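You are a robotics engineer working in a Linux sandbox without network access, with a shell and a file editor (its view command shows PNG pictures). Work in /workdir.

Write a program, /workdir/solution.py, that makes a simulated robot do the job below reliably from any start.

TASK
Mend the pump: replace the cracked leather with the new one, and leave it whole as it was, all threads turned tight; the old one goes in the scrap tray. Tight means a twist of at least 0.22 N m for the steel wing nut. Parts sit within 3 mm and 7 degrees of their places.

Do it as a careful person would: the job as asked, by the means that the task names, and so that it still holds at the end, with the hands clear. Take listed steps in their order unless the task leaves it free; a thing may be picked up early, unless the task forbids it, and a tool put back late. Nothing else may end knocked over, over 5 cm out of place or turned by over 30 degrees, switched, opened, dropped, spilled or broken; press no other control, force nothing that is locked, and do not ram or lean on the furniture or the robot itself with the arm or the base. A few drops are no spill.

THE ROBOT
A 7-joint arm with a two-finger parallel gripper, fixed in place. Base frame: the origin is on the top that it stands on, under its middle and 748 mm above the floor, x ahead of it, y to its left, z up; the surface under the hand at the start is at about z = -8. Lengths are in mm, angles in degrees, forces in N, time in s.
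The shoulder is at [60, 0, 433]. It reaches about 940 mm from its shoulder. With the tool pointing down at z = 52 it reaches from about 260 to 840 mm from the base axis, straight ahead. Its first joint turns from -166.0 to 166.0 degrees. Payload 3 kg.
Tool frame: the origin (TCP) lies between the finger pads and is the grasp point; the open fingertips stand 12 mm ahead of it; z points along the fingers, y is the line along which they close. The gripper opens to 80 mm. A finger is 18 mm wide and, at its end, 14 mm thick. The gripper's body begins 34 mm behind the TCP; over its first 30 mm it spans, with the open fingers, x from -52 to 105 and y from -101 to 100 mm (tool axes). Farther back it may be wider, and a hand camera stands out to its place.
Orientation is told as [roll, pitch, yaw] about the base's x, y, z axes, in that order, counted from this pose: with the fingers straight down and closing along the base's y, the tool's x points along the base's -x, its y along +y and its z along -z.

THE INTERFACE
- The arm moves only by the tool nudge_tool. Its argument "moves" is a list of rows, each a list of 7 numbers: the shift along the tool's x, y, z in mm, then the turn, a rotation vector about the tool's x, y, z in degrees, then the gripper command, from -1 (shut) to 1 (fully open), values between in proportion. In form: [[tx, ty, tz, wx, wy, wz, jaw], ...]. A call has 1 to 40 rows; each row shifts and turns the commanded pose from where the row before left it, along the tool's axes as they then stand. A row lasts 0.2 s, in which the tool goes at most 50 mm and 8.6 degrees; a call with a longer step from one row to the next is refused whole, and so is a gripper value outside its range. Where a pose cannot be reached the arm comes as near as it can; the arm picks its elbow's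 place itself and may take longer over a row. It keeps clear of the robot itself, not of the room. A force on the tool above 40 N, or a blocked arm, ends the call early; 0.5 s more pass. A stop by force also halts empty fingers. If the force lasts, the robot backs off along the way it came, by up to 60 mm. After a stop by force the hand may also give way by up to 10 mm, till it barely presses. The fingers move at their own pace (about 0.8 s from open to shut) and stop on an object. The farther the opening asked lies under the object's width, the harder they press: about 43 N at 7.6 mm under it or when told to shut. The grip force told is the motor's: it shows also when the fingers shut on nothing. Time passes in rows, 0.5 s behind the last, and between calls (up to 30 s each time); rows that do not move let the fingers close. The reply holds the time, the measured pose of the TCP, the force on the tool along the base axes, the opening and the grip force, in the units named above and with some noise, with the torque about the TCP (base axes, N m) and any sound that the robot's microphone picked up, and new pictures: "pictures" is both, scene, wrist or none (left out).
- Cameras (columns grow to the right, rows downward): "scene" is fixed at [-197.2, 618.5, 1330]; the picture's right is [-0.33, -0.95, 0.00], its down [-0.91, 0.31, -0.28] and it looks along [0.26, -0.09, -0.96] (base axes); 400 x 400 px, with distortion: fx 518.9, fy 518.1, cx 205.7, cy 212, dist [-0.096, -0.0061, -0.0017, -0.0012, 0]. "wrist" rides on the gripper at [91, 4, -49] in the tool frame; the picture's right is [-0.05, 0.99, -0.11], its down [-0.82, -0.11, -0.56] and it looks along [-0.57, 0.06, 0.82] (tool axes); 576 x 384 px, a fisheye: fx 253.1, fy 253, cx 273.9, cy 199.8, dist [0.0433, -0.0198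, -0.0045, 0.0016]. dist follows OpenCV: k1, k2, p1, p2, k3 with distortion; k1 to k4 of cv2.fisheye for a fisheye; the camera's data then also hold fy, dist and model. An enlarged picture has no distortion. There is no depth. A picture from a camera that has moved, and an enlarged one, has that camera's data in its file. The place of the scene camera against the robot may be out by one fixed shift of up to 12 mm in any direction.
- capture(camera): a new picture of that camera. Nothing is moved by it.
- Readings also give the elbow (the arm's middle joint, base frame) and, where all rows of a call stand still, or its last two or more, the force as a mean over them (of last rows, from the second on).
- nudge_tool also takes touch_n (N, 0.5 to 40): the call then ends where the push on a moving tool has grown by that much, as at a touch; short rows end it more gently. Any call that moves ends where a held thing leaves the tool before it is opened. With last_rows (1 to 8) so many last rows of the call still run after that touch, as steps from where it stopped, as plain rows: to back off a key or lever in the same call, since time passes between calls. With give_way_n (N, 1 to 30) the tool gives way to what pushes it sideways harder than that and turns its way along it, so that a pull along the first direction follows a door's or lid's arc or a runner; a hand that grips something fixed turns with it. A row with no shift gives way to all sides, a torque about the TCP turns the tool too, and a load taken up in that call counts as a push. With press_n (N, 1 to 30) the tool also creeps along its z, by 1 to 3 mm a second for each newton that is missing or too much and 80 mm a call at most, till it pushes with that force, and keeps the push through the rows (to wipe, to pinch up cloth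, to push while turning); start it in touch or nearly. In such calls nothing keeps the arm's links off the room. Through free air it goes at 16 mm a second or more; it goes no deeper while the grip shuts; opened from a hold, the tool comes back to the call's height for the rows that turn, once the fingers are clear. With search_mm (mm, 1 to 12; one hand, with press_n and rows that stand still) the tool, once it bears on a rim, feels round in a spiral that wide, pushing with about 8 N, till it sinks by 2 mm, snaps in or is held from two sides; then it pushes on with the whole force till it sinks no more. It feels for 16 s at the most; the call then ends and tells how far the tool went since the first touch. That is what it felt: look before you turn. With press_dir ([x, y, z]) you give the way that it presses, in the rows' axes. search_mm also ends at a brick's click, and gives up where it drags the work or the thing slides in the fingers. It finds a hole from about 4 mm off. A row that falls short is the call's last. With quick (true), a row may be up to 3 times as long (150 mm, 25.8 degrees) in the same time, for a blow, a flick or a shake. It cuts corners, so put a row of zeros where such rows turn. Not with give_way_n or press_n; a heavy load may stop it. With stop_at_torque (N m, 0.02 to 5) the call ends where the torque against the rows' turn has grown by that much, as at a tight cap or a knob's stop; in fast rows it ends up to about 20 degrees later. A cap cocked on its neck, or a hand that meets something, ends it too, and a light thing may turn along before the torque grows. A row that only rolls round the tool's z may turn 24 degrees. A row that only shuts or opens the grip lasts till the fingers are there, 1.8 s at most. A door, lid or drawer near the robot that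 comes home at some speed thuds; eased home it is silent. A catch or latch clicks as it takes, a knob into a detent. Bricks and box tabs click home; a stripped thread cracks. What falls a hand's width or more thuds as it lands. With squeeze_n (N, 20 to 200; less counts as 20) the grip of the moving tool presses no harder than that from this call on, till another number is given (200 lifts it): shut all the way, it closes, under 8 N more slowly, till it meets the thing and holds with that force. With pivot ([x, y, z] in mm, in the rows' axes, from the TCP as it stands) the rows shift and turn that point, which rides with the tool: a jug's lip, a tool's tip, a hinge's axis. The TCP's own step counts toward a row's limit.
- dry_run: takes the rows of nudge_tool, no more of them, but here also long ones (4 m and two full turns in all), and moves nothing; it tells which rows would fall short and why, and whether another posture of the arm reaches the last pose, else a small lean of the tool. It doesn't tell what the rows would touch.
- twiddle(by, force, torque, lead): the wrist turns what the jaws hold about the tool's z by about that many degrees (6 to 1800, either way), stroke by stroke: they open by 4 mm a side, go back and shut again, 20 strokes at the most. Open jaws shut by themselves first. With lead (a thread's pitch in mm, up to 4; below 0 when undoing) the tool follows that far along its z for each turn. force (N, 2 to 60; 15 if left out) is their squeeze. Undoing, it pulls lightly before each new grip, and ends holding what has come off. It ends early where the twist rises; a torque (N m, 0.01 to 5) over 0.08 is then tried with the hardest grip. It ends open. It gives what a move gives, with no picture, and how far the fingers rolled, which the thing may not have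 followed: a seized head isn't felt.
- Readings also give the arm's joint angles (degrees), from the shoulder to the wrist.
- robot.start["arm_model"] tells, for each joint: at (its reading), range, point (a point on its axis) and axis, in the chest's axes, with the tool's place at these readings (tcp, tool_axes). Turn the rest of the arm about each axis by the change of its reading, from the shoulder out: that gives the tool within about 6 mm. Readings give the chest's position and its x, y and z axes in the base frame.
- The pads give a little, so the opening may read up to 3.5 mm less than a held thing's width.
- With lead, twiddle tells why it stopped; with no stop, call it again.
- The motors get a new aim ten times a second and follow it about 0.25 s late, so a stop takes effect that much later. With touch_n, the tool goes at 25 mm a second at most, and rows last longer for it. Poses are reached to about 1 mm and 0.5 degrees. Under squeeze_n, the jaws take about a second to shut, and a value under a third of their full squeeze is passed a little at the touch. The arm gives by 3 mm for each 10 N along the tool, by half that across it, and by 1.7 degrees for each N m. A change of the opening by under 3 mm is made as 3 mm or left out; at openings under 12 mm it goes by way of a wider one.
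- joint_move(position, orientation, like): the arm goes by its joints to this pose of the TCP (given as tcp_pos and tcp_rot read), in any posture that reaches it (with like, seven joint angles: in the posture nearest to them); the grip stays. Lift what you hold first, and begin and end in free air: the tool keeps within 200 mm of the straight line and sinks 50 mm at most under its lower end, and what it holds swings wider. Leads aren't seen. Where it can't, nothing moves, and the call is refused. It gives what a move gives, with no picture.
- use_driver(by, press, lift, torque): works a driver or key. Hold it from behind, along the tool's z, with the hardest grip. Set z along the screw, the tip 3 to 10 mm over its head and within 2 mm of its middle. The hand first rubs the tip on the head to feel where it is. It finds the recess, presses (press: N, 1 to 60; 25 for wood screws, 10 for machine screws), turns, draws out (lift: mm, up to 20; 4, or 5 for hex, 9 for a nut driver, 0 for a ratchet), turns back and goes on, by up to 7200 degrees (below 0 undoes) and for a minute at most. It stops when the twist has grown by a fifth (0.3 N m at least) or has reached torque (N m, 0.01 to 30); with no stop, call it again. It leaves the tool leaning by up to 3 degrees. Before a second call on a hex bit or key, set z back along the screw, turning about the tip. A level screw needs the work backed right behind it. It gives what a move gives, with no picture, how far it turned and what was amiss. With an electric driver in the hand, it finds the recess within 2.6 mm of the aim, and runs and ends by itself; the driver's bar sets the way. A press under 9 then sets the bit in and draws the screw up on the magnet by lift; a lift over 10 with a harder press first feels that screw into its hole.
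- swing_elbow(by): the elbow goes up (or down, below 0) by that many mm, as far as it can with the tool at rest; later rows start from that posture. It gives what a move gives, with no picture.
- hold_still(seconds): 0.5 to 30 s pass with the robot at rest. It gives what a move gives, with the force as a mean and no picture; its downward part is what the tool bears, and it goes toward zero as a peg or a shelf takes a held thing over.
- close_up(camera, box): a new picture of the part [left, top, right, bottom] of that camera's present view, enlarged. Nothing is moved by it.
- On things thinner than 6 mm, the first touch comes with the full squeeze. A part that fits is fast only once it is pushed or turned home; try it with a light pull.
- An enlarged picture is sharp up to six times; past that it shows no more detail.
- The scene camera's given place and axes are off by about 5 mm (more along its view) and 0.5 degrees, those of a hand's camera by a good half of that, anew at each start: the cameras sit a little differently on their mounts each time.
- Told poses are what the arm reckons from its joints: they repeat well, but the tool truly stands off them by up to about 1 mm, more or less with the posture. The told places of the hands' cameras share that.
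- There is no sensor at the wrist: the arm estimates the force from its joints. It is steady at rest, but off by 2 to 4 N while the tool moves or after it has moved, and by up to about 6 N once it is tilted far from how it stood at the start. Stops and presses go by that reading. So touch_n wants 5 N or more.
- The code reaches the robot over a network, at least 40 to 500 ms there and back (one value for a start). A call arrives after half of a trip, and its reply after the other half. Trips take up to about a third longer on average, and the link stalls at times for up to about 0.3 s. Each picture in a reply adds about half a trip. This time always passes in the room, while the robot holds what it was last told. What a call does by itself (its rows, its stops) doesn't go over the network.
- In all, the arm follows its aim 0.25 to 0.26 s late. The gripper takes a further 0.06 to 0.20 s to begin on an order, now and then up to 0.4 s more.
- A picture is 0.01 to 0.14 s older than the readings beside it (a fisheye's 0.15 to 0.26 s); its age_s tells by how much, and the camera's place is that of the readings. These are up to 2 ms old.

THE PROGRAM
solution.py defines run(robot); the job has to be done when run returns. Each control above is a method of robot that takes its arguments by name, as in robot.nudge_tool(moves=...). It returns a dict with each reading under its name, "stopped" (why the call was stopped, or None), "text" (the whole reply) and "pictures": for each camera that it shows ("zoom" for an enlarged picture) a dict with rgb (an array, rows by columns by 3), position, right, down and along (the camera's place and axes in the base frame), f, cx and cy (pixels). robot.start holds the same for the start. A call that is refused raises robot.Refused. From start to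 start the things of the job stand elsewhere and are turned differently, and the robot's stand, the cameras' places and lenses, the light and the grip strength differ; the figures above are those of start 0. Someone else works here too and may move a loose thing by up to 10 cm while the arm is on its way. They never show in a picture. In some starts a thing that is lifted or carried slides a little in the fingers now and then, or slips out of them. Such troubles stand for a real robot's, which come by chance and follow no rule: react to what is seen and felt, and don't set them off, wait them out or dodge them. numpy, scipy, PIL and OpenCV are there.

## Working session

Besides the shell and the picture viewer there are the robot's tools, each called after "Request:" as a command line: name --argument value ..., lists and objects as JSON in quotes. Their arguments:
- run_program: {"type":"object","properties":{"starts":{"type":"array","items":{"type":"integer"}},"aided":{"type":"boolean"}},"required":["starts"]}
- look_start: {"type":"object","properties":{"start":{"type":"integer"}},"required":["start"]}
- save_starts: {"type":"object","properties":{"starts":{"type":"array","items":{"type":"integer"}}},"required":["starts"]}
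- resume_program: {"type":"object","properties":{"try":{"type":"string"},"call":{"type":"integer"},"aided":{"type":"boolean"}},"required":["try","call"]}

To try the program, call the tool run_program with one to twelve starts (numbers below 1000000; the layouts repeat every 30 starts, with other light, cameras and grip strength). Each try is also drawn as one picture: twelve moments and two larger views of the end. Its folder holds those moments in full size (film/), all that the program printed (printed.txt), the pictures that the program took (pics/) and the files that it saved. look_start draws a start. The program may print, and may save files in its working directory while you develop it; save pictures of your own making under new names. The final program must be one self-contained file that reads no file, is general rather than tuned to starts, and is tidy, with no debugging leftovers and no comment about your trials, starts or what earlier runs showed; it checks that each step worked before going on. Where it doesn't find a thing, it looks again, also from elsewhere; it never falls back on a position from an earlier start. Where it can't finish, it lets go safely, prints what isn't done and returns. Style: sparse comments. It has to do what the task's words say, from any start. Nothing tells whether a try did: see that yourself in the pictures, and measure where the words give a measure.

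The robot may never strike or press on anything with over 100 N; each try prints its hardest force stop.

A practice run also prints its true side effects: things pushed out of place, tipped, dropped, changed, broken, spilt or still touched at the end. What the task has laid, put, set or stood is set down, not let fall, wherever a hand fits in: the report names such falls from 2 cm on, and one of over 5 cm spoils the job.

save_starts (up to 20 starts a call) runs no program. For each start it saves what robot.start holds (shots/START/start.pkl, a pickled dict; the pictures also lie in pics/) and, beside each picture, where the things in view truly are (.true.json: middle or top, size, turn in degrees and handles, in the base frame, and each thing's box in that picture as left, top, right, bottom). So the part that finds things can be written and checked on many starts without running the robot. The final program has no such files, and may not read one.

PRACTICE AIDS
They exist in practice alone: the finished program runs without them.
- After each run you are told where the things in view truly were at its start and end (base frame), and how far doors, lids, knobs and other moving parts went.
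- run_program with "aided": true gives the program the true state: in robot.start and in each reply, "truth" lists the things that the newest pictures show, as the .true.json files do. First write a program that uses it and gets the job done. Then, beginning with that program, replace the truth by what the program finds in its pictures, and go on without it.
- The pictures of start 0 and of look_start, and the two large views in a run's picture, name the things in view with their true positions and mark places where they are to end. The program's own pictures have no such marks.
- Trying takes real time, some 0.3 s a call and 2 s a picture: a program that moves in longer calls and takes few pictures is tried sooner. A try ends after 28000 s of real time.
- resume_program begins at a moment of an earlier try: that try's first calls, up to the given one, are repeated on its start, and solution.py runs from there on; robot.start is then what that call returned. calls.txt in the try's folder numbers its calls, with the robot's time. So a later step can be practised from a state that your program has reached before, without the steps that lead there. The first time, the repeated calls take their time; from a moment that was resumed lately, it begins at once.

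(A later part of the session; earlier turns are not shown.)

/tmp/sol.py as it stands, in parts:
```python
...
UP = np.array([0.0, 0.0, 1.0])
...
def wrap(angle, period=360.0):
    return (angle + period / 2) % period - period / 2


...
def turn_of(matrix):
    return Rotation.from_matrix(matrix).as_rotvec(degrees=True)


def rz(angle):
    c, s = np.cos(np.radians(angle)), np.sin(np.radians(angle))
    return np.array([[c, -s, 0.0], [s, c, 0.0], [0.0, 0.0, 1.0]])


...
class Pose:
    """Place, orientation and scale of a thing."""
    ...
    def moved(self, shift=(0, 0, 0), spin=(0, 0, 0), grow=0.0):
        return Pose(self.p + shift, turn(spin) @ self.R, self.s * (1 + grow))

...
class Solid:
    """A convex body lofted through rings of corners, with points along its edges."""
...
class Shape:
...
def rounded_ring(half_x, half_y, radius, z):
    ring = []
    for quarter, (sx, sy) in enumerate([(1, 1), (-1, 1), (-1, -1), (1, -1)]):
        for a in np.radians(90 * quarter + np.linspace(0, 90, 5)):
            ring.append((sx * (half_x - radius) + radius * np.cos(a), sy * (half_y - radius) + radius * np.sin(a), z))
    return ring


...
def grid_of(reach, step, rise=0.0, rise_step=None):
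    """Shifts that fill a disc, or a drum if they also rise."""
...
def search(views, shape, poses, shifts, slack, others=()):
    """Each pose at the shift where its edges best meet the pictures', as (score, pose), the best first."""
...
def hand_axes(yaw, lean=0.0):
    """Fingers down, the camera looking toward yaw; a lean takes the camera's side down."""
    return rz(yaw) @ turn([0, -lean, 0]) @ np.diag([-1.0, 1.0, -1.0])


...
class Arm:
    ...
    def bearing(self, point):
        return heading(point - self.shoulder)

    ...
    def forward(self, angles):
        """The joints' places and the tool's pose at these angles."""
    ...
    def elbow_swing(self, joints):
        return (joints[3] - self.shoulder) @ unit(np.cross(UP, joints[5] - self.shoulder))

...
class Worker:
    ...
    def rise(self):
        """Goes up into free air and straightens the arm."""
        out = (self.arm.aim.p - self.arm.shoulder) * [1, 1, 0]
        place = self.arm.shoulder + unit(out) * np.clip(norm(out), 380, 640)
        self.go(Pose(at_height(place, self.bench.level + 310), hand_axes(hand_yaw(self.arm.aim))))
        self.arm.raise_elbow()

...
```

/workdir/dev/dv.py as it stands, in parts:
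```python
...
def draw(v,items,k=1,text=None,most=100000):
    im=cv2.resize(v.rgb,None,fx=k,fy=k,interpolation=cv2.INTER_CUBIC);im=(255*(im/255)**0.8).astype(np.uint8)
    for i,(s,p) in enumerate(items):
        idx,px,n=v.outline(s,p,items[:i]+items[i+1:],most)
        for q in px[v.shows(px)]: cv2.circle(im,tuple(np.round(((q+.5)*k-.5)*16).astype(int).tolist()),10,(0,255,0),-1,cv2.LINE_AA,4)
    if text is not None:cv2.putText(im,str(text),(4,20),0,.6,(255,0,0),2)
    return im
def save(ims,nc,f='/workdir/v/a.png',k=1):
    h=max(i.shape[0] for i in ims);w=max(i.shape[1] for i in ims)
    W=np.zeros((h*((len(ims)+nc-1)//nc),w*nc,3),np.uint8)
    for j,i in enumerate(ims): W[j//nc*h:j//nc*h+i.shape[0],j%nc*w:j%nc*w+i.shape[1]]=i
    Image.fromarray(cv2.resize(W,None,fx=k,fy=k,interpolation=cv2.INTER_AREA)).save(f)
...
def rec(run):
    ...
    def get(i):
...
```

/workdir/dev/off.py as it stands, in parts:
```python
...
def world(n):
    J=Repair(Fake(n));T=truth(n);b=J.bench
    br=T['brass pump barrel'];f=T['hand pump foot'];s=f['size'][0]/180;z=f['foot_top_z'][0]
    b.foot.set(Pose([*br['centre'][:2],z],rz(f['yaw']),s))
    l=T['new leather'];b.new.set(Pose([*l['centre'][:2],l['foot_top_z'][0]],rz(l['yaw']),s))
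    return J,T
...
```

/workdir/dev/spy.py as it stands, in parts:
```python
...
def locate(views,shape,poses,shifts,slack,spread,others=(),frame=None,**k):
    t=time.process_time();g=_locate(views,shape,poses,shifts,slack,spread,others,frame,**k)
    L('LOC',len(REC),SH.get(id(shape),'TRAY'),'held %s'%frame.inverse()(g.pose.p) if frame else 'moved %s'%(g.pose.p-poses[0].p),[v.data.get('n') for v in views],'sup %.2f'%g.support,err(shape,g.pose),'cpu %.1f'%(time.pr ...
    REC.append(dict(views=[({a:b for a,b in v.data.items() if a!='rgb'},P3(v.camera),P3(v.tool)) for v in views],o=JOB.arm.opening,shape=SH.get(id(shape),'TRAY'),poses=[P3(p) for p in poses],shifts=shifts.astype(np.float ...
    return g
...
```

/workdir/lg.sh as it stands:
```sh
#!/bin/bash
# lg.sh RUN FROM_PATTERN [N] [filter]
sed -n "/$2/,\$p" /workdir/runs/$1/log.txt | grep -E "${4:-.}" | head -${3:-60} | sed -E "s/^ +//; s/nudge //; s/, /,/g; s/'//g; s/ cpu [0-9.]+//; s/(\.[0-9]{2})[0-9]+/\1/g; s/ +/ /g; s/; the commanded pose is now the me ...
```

```bash
cd /workdir
for s in 16 17 29 13; do echo == $s; sed '/Traceback/,$d' runs/027_start$s/log.txt | grep -E "^ *(#|!!)" | tail -5 | sed -E "s/^ +//; s/nudge //; s/, /,/g" | cut -c1-230; done; grep -h -E "left the tool|heard" runs/027_start*/log.txt | wc -l;  grep -E "left the tool|heard" runs/027_start*/log.txt | sed -E 's/ +/ /g' | cut -c10-220; grep -h TRUTH runs/027_start{29,13}/log.txt | grep -o -E "TRUTH \[[^]]*\]|\('(steel|cracked)[^)]*\)"
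```

```text
== 16
# 391 1 {'squeeze_n': 60} t 713.4 [199.7,549.8,144.7] [0.0,-0.1,77.8] F [-0.1,-1.4,-1.6] Tz -0.13 o 16.6 g 30.2
# 392 4 {'touch_n': 6} t 714.8 [199.6,549.6,149.4] [0.0,-0.1,77.8] F [-0.2,1.2,-1.5] Tz -0.28 o 16.6 g 30.1
# 393 6 {'touch_n': 8} t 716.6 [199.7,549.8,156.8] [0.0,-0.1,77.8] F [0.3,1.0,-2.3] Tz -0.3 o 16.6 g 29.7
# 395 11  t 719.7 [21.4,524.1,73.2] [-2.6,4.3,95.6] F [-7.5,0.1,-0.8] Tz -0.28 o 16.5 g 30.1 stopped in row 11: the force on the tool passed its limit at 40 N (the readings are from after the stop); the commanded pose is now the m
!! Trouble the hand met something on its way
== 17
# 245 dry would fall short: row 8,9,10 (row 8: the arm would meet the robot's body; short by 35.0 mm and 2.0 degrees; another posture of the arm reaches the l
# 246 dry would fall short: row 8,9,10 (row 8: the arm would meet the robot's body; short by 56.0 mm and 2.0 degrees; another posture of the arm reaches the l
# 247 dry would fall short: row 8,9,10 (row 8: the arm would meet the robot's body; short by 40.0 mm and 1.0 degrees; another posture of the arm reaches the l
# 249 10  t 439.1 [73.6,325.6,88.2] [0.2,3.8,134.6] F [-0.5,0.8,0.2] Tz 0.02 o 17.8 g 33.2 out of reach,approached as far as the arm can: row 10 (row 10: the arm would meet the robot's body; short by 45.0 mm and 0.0 degrees)
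!! Trouble the arm does not reach
== 29
# 183 6 {'touch_n': 8} t 352.9 [59.1,422.3,163.1] [0.0,-0.1,61.4] F [0.6,-0.2,-0.2] Tz -0.18 o 16.7 g 42.5
# 185 10  t 355.7 [-1.9,565.4,88.0] [0.0,0.5,67.5] F [1.7,0.1,0.9] Tz -0.06 o 0.0 g 33.4 heard: thud stopped in row 9: the held thing left the tool; the commanded pose is now the measured one
# 186 1  t 356.9 [-1.9,565.4,87.9] [0.0,0.5,67.4] F [1.7,0.1,0.5] Tz -0.06 o 28.9 g 0.0
# 187 3  t 358.2 [-1.4,565.5,133.3] [0.0,0.5,67.4] F [0.7,1.1,0.1] Tz -0.09 o 28.9 g 0.1
!! Lost first wing nut
== 13
# 343 2 {'touch_n': 8} t 580.0 [162.3,475.1,53.9] [-0.1,0.0,100.3] F [-0.1,-0.7,0.9] Tz -0.07 o 28.3 g 0.1
# 344 1 {'squeeze_n': 60} t 581.0 [162.3,475.0,53.9] [-0.1,0.0,100.3] F [0.1,-0.7,1.0] Tz -0.07 o 14.5 g 35.6
# 345 6 {'touch_n': 15} t 582.8 [162.3,474.6,68.2] [-0.1,0.0,100.3] F [0.5,-0.6,-0.6] Tz -0.17 o 14.5 g 36.1
# 346 13  t 586.0 [334.7,628.5,122.8] [-0.1,0.0,100.3] F [-0.8,-0.6,-1.0] Tz -0.13 o 14.2 g 36.0
!! Lost scrap tray
7
start0/log.txt: # 580 nudge 3 t 1160.0 [191.1, 440.0, 141.0] [0.0, 0.1, 108.4] F [0.5, -0.6, 0.4] Tz 0.09 o 14.4 g 0.1 stopped in row 3: the held thing left the tool; the commanded pose is now the measured one
start13/log.txt: # 350 nudge 4 t 590.0 [335.6, 610.0, 258.4] [-0.1, 0.0, 100.3] F [0.1, -0.3, 0.6] Tz -0.1 o 0.0 g 26.0 heard: thud stopped in row 4: the held thing left the tool; the commanded pose is now the m
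start15/log.txt: # 811 nudge 3 t 1443.7 [248.9, 517.3, 164.3] [0.0, -0.1, 178.2] F [0.4, 0.6, 2.5] Tz -0.03 o 17.9 g 2.4 stopped in row 2: the held thing left the tool; the commanded pose is now the measured one
start15/log.txt: # 837 nudge 3 t 1480.0 [249.0, 517.5, 163.6] [-0.1, 0.1, 135.0] F [1.1, -0.4, 2.1] Tz 0.26 o 14.6 g 11.8 stopped in row 2: the held thing left the tool; the commanded pose is now the measured on
start24/log.txt: # 506 nudge 3 t 917.2 [170.2, 403.5, 148.6] [0.0, -0.1, 20.2] F [0.3, 0.2, -0.8] Tz -0.08 o 20.1 g 0.0 stopped in row 3: the held thing left the tool; the commanded pose is now the measured one
start29/log.txt: # 185 nudge 10 t 355.7 [-1.9, 565.4, 88.0] [0.0, 0.5, 67.5] F [1.7, 0.1, 0.9] Tz -0.06 o 0.0 g 33.4 heard: thud stopped in row 9: the held thing left the tool; the commanded pose is now the meas
start7/log.txt: # 546 nudge 3 t 998.8 [432.8, 221.4, 164.2] [0.0, 0.1, 38.3] F [0.0, -0.3, -0.8] Tz 0.1 o 14.8 g 11.2 stopped in row 3: the held thing left the tool; the commanded pose is now the measured one
TRUTH [ -1.8 565.4  73.6]
('steel wing nut', [142.0, 504.0, 139.0], 0)
('steel wing nut', [-4.0, 576.0, 5.0], 0)
```

```bash
cd /workdir && python3 -c "
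from PIL import Image
import glob
ims=[Image.open(sorted(glob.glob(f'runs/027_start{s}/film/*.png'))[-1]).convert('RGB') for s in (16,17)]
print(ims[0].size)
W=Image.new('RGB',(1400,700))
for i,m in enumerate(ims):
    w,h=m.size;W.paste(m.crop((w*.25,h*.1,w*.85,h*.7)).resize((700,700),Image.LANCZOS),(700*i,0))
W.save('v/a.png')"
```

```text
(640, 400)
```

View /workdir/v/a.png

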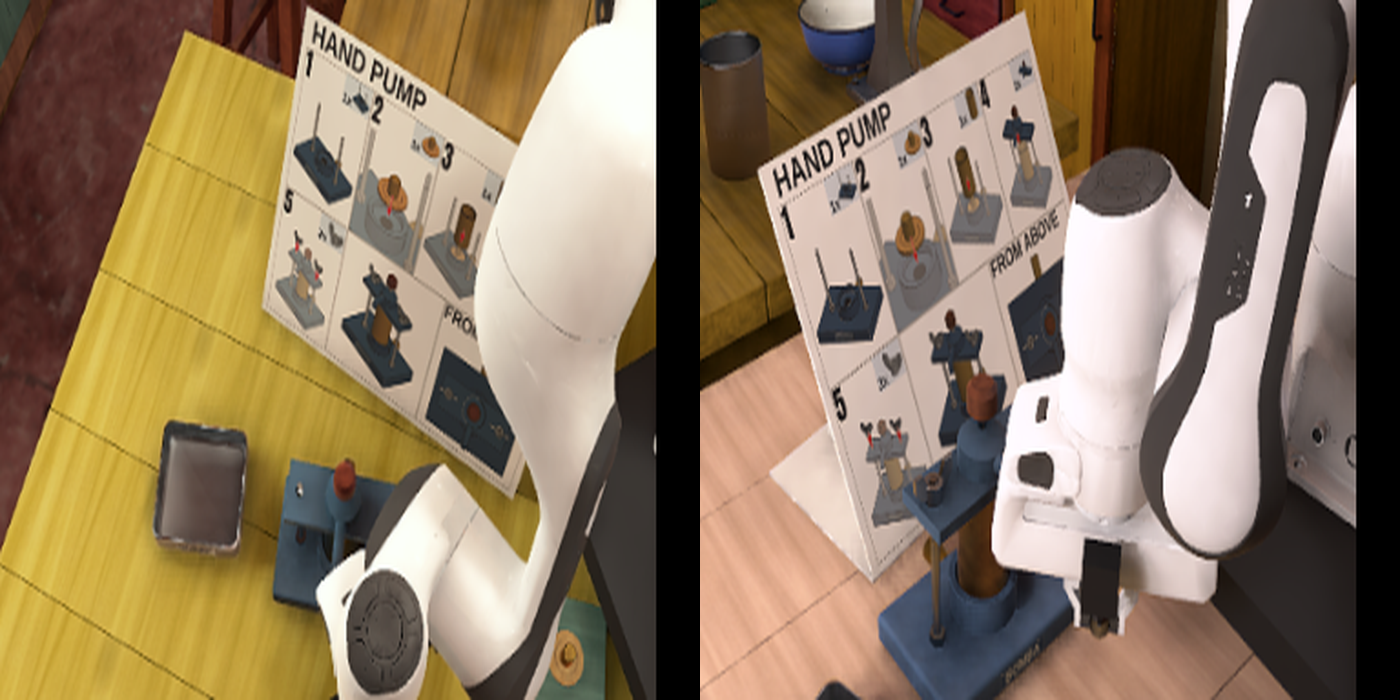

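```bash
cd /workdir/dev && cat > t6.py <<'E'
from off import *
J,T=world(16);a=J.arm
print(a.model['at']);print(a.model['range'].T);print(np.c_[a.model['point'],a.model['axis']]);print(a.model['tcp'])
def ik(goal,sw=0):
    def misfit(q):
        j,t=a.forward(q);return np.r_[t.p-goal.p,4*turn_of(t.R@goal.R.T),0.2*(a.elbow_swing(j)-sw),0.05*q[2]]
    lo,hi=a.model['range'].T
    return least_squares(misfit,[a.bearing(goal.p),10,0,130,0,40,0],bounds=(lo+4,hi-4)).x
for r in(250,350,450,550,650,750):
  for z in (10,160):
    g=Pose([60+r,0,z],hand_axes(0));q=ik(g);j,t=a.forward(q)
    print(r,z,q.round(),*[(p-g.p).round() for p in j[3:]])
E
python3 t6.py; grep -E "^39[45] " ../runs/027_start16/calls.txt
```

```text
[ 59.83 -17.46  28.87 144.46  10.65  51.3   80.86]
[[-164.  -99. -164.    6. -164.  -33. -209.]
 [ 164.   99.  164.  174.  164.  179.  119.]]
[[ 60.     0.     0.     0.     0.     1.  ]
 [ 60.     0.     0.    -0.86   0.5    0.  ]
 [ 12.3  -82.   301.5   -0.15  -0.26   0.95]
 [ 12.6   -2.4  323.2   -0.99   0.04  -0.14]
 [ 53.2  346.4  147.1    0.12   0.77  -0.62]
 [ 53.2  346.4  147.1   -0.99   0.16  -0.  ]
 [ 67.2  433.5   40.3    0.     0.    -1.  ]]
[ 67.3 433.7 -59.7]
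250 10 [  0.  46.   0. 164.  -0. -29.   0.] [ 35.  -0. 583.] [-84.  -0. 209.] [-84.  -0. 209.] [  2.   0. 101.]
250 160 [ 25.   8.  -4. 170.  89.  -0. -67.] [-136.   48.  576.] [-43.  81. 195.] [-43.  81. 195.] [-4. -0. 90.]
350 10 [  0.  43.  -0. 151.  -0. -14.   0.] [-75.  -0. 600.] [-88.  -0. 207.] [-88.  -0. 207.] [ -0.   0. 100.]
350 160 [  0.   8.  -0. 164.   0.   8.  -0.] [-225.    0.  575.] [-88.   0. 207.] [-88.   0. 207.] [ -0.   0. 100.]
450 10 [ -1.  44.  -0. 136.  -4.  -0.   3.] [-170.   -4.  591.] [-88.  -5. 207.] [-88.  -5. 207.] [ -0.   0. 100.]
450 160 [  0.  17.  -0. 146.   0.  17.  -0.] [-278.    0.  551.] [-88.   0. 207.] [-88.   0. 207.] [ -0.   0. 100.]
550 10 [  0.  50.  -0. 117.   0.  13.  -0.] [-255.    0.  563.] [-88.   0. 207.] [-88.   0. 207.] [ -0.   0. 100.]
550 160 [  0.  27.  -0. 126.   0.  26.  -0.] [-331.    0.  516.] [-88.   0. 207.] [-88.   0. 207.] [ -0.   0. 100.]
650 10 [ 0. 60. -0. 93.  0. 27. -0.] [-336.    0.  512.] [-88.   0. 207.] [-88.   0. 207.] [ -0.   0. 100.]
650 160 [  0.  40.  -0. 103.   0.  37.  -0.] [-385.    0.  464.] [-88.   0. 207.] [-88.   0. 207.] [ -0.   0. 100.]
750 10 [ 0. 77. -0. 56.  0. 47. -0.] [-424.    0.  411.] [-88.   0. 207.] [-88.   0. 207.] [ -0.   0. 100.]
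750 160 [ 0. 56. -0. 72.  0. 52. -0.] [-441.    0.  379.] [-88.   0. 207.] [-88.   0. 207.] [ -0.   0. 100.]
394 716.7 s dry_run
395 719.7 s nudge_tool
```

```bash
cd /workdir
cd dev && cat > t7.py <<'E'
from dv import *
import dv
def tray_shape(half_x, half_y):
    def rings(*levels):
        return [rounded_ring(half_x - inset, half_y - inset, 13 - inset, z) for inset, z in levels]
    return Shape(Solid(rings((1, 27.6), (1, 28))), Solid(rings((6, 0), (1.5, 27)), drawn=False))
ims=[]
for run in sorted(glob.glob('/workdir/runs/027_*')):
    run=os.path.basename(run);R,get=rec(run);x=get(3);views,others=x.views,x.others
    T=[t for r in R for t in r['truth'] if t['name']=='scrap tray'][0]
    t0=time.time()
    poses=[Pose(x.pose.p+[20,-30,0],rz(y)) for y in range(0,180,8)]
    pose=search(views[::2],tray_shape(65.5,55.5),poses,grid_of(60,4),3.5,others)[0][1]
    poses = [pose.moved(spin=UP * (side + yaw)) for side in (0, 90) for yaw in (-3, 0, 3)]
    G=[locate(views,tray_shape(a,b),poses,grid_of(9,1.5),1.8,[3,3,1.5,0,0,3,0.02],others,tries=1) for a in (62, 65.5, 69) for b in (52.5, 55.5, 58.5)]
    g=max(G,key=lambda g:g.support);o=[run,'sup %.2f'%g.support,(g.pose.p-T['centre'])[:2],round(wrap(g.pose.yaw-T['yaw'],180)),np.ptp(g.shape.corners,axis=0)[:2]*g.pose.s-T['size'][:2],'t%.1f'%(time.time()-t0)]
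    I=[i for i,r in enumerate(R) if r['shape']=='TRAY' and i>3]
    if I:
        y=get(I[0]);S=[]
        for d in([0,0,0],[50,0,0],[0,70,0],[-40,-40,0],g.pose.R@[30,0,0],g.pose.R@[0,90,0]):
            h=locate(y.views,g.shape,[g.pose.moved(d)],y.shifts,y.slack,y.spread,y.others);S.append(h.support)
            if not np.any(d):ims.append(draw(y.views[0],[(g.shape,h.pose)]))
        o+=['old %.2f'%y.support,np.array(S)]
    print(*o)
save(ims[:6],3,k=.7)
E
python3 t7.py
```

```text
027_start0 sup 0.55 [0.68 0.53] 0 [-4.23 -4.22] t3.1 old 0.34 [0.53 0.12 0.12 0.3  0.26 0.26]
027_start10 sup 0.55 [-0.31 -0.06] 0 [-2.54 -2.83] t3.1 old 0.26 [0.5  0.14 0.18 0.3  0.38 0.42]
027_start11 sup 0.46 [-3.31  6.57] 0 [-1.02 10.09] t3.0 old 0.33 [0.45 0.13 0.27 0.19 0.33 0.19]
027_start12 sup 0.53 [-1.12  0.51] 0 [-3.2  -6.16] t2.9 old 0.27 [0.5  0.32 0.25 0.2  0.44 0.26]
027_start13 sup 0.46 [7.5 2.1] -1 [15.63 -5.5 ] t3.0 old 0.28 [0.4  0.24 0.16 0.25 0.39 0.26]
027_start14 sup 0.48 [-2.9 -1.9] 0 [-0.31 -5.17] t3.1 old 0.30 [0.48 0.22 0.18 0.24 0.29 0.33]
027_start15 sup 0.67 [0.48 0.27] 0 [-5.04 -3.23] t3.0 old 0.34 [0.51 0.16 0.2  0.36 0.45 0.31]
027_start16 sup 0.52 [-1.01 -1.14] 0 [-3.36 -1.28] t3.1
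027_start17 sup 0.60 [0.29 0.21] 0 [-3.04 -2.72] t3.0
027_start24 sup 0.59 [ 1.15 -0.38] 0 [-1.12 -5.  ] t3.1 old 0.32 [0.42 0.15 0.08 0.22 0.21 0.27]
027_start29 sup 0.59 [-0.4  -1.04] -1 [-1.77 -3.62] t3.1
027_start7 sup 0.44 [-3.37  1.22] 1 [-3.27 -3.14] t3.0 old 0.32 [0.4  0.19 0.09 0.22 0.39 0.31]
```

```bash
cd /workdir && for d in runs/027_start* runs/024_start*; do awk '/> undo/{f=1} f&&/LOC.*NUT/{match($0,/moved \[[^]]*\]/); n=split(substr($0,RSTART+7,RLENGTH-8),a," "); printf "%s ",a[n]; f=0}' $d/log.txt; echo -n "| "; done; echo; for d in runs/027_start*; do awk '/turn_nut.* 11[0-9][0-9]/{f=1} f&&/LOC.*NUT/{match($0,/moved \[[^]]*\]/); n=split(substr($0,RSTART+7,RLENGTH-8),a," "); printf "%s ",a[n]; f=0}' $d/log.txt; echo -n "| "; done; echo; cat > dev/sup.py <<'E'
import sys,re,glob,collections,numpy as np
D=collections.defaultdict(list)
for pat in sys.argv[1:]:
  for f in glob.glob(f'/workdir/runs/{pat}_start*/log.txt'):
    last=None
    for l in open(f):
        m=re.search(r'LOC (\d+) (\w+) (held|moved) \[.*?\] \[(.*?)\] sup ([\d.]+)',l)
        if m:
            k=(m[2],m[3],m[4].count(',')+1)
            if m[3]=='held' and last==m[4]:k=(m[2],'askew-straight',1);D[k].append((float(m[5])-s,f.split('/')[3][9:]+':'+m[1]))
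            else:s=float(m[5]);D[k].append((s,f.split('/')[3][9:]+':'+m[1]))
            last=m[4] if m[3]=='held' else None
for k,v in sorted(D.items()):
    v.sort();print(*k,len(v),'min',*['%.2f(%s)'%x for x in v[:2]],'med %.2f'%v[len(v)//2][0],'max %.2f(%s)'%v[-1])
E
python3 dev/sup.py 027; for s in 0 7 11 15 24; do ./lg.sh 027_start$s "> insert" 60 "> insert|press_n|^ *= -?[0-9]\.[0-9]*$|!!|> park" 30 | tr '\n' ';' | sed 's/> //g'; echo; done
```

```text
0.1 0.4 | 0.4 0.8 | 0.4 0.7 | 0.2 0.9 | 0.5 0.3 | 0.4 0.7 | 0.6 0.5 | 0.6 0.5 | 0.8 | 0.4 0.5 | -0. | 0.2 0.2 | 0.5 | 0.4 | -0.2 | 0.1 | 0.2 | -0.2 | 
0.1 0. | 0.2 | -0.1 | 0.3 | 0.3 0.2 | 0.1 | 0.4 0.2 | -0.1 | | 0.2 0.2 | -0.5 | 0.5 0.4 | 
BARREL askew-straight 1 14 min -0.08(15:61) -0.07(7:49) med 0.02 max 0.12(14:47)
BARREL held 1 14 min 0.55(24:46) 0.57(14:46) med 0.68 max 0.79(24:28)
BARREL moved 1 19 min 0.55(11:55) 0.58(0:50) med 0.67 max 0.77(24:27)
FOOT moved 2 164 min 0.37(14:6) 0.40(11:20) med 0.51 max 0.61(24:62)
HEAD askew-straight 1 14 min 0.00(11:38) 0.00(11:64) med 0.03 max 0.11(10:32)
HEAD held 1 14 min 0.45(14:43) 0.49(12:34) med 0.56 max 0.62(24:51)
HEAD moved 1 19 min 0.53(14:42) 0.56(11:61) med 0.62 max 0.71(24:49)
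LEAFLET moved 4 12 min 0.42(17:1) 0.51(29:1) med 0.57 max 0.69(24:1)
LEATHER moved 1 25 min 0.51(11:47) 0.57(12:39) med 0.76 max 0.82(7:40)
LEATHER moved 4 12 min 0.43(14:2) 0.45(13:2) med 0.50 max 0.53(29:2)
NUT askew-straight 1 35 min -0.04(0:29) -0.02(0:16) med 0.01 max 0.21(0:84)
NUT held 1 35 min 0.48(0:83) 0.57(0:81) med 0.67 max 0.78(24:71)
NUT moved 1 100 min 0.57(15:84) 0.61(7:70) med 0.75 max 0.85(24:18)
NUT moved 2 139 min 0.59(7:76) 0.63(11:86) med 0.75 max 0.83(24:59)
NUT moved 3 3 min 0.09(29:18) 0.24(11:87) med 0.24 max 0.26(7:77)
PINCHED_LEATHER askew-straight 1 13 min -0.09(7:39) -0.08(7:44) med 0.00 max 0.52(24:37)
PINCHED_LEATHER held 1 13 min 0.00(0:42) 0.16(24:36) med 0.62 max 0.67(24:41)
PUMP moved 4 12 min 0.36(0:0) 0.36(29:0) med 0.48 max 0.54(11:0)
TRAY moved 1 9 min 0.26(10:37) 0.27(12:40) med 0.32 max 0.34(15:49)
TRAY moved 3 3 min 0.31(14:50) 0.33(10:38) med 0.33 max 0.37(12:41)
TRAY moved 4 12 min 0.34(13:3) 0.36(14:3) med 0.39 max 0.45(29:3)
insert 9.1 0;= -0.22;insert 5.4 0;= -0.38;insert 21.5 0;= -0.35;insert 12.3 7.2;= -0.68;insert 12.3 7.2;= 3.83;# 608 5 {press_n: 5,search_mm:;= 3.88;# 615 5 {press_n: 5,search_mm:;= 2.93;# 622 5 {press_n: 5,search_mm:;= 3.68;# 629 5 {press_n: 5,search_mm:;!! Trouble the second wing nut;
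insert 10.6 0;= 0.34;insert 6.3 0;= -0.06;insert 25.1 0;= 0.41;insert 14.3 8.4;= -0.79;insert 14.3 8.4;= 1.31;!! Lost second wing nut;
insert 10.4 0;= -0.05;insert 6.1 0;= -0.17;insert 24.7 0;= -0.01;insert 14.1 9.6;= -0.69;insert 14.1 9.6;= 0.38;!! Lost second wing nut;
insert 9.9 0;= -0.57;insert 5.9 0;= -0.01;insert 23.6 0;= 0.21;insert 13.5 10.5;= -0.26;insert 13.5 10.5;= -0.71;!! Trouble the second wing nut;
insert 9.6 0;= 6.47;# 334 5 {press_n: 5,search_mm:;insert 5.7 0;= -1.25;insert 22.7 0;= -0.23;insert 13.0 6.3;= 0.19;insert 13.0 6.3;= 5.42;# 535 5 {press_n: 5,search_mm:;= 5.14;# 542 5 {press_n: 5,search_mm:;= 5.85;# 549 5 {press_n: 5,search_mm:;= 5.08;# 556 5 {press_n: 5,search_mm:;!! Trouble the second wing nut;
```

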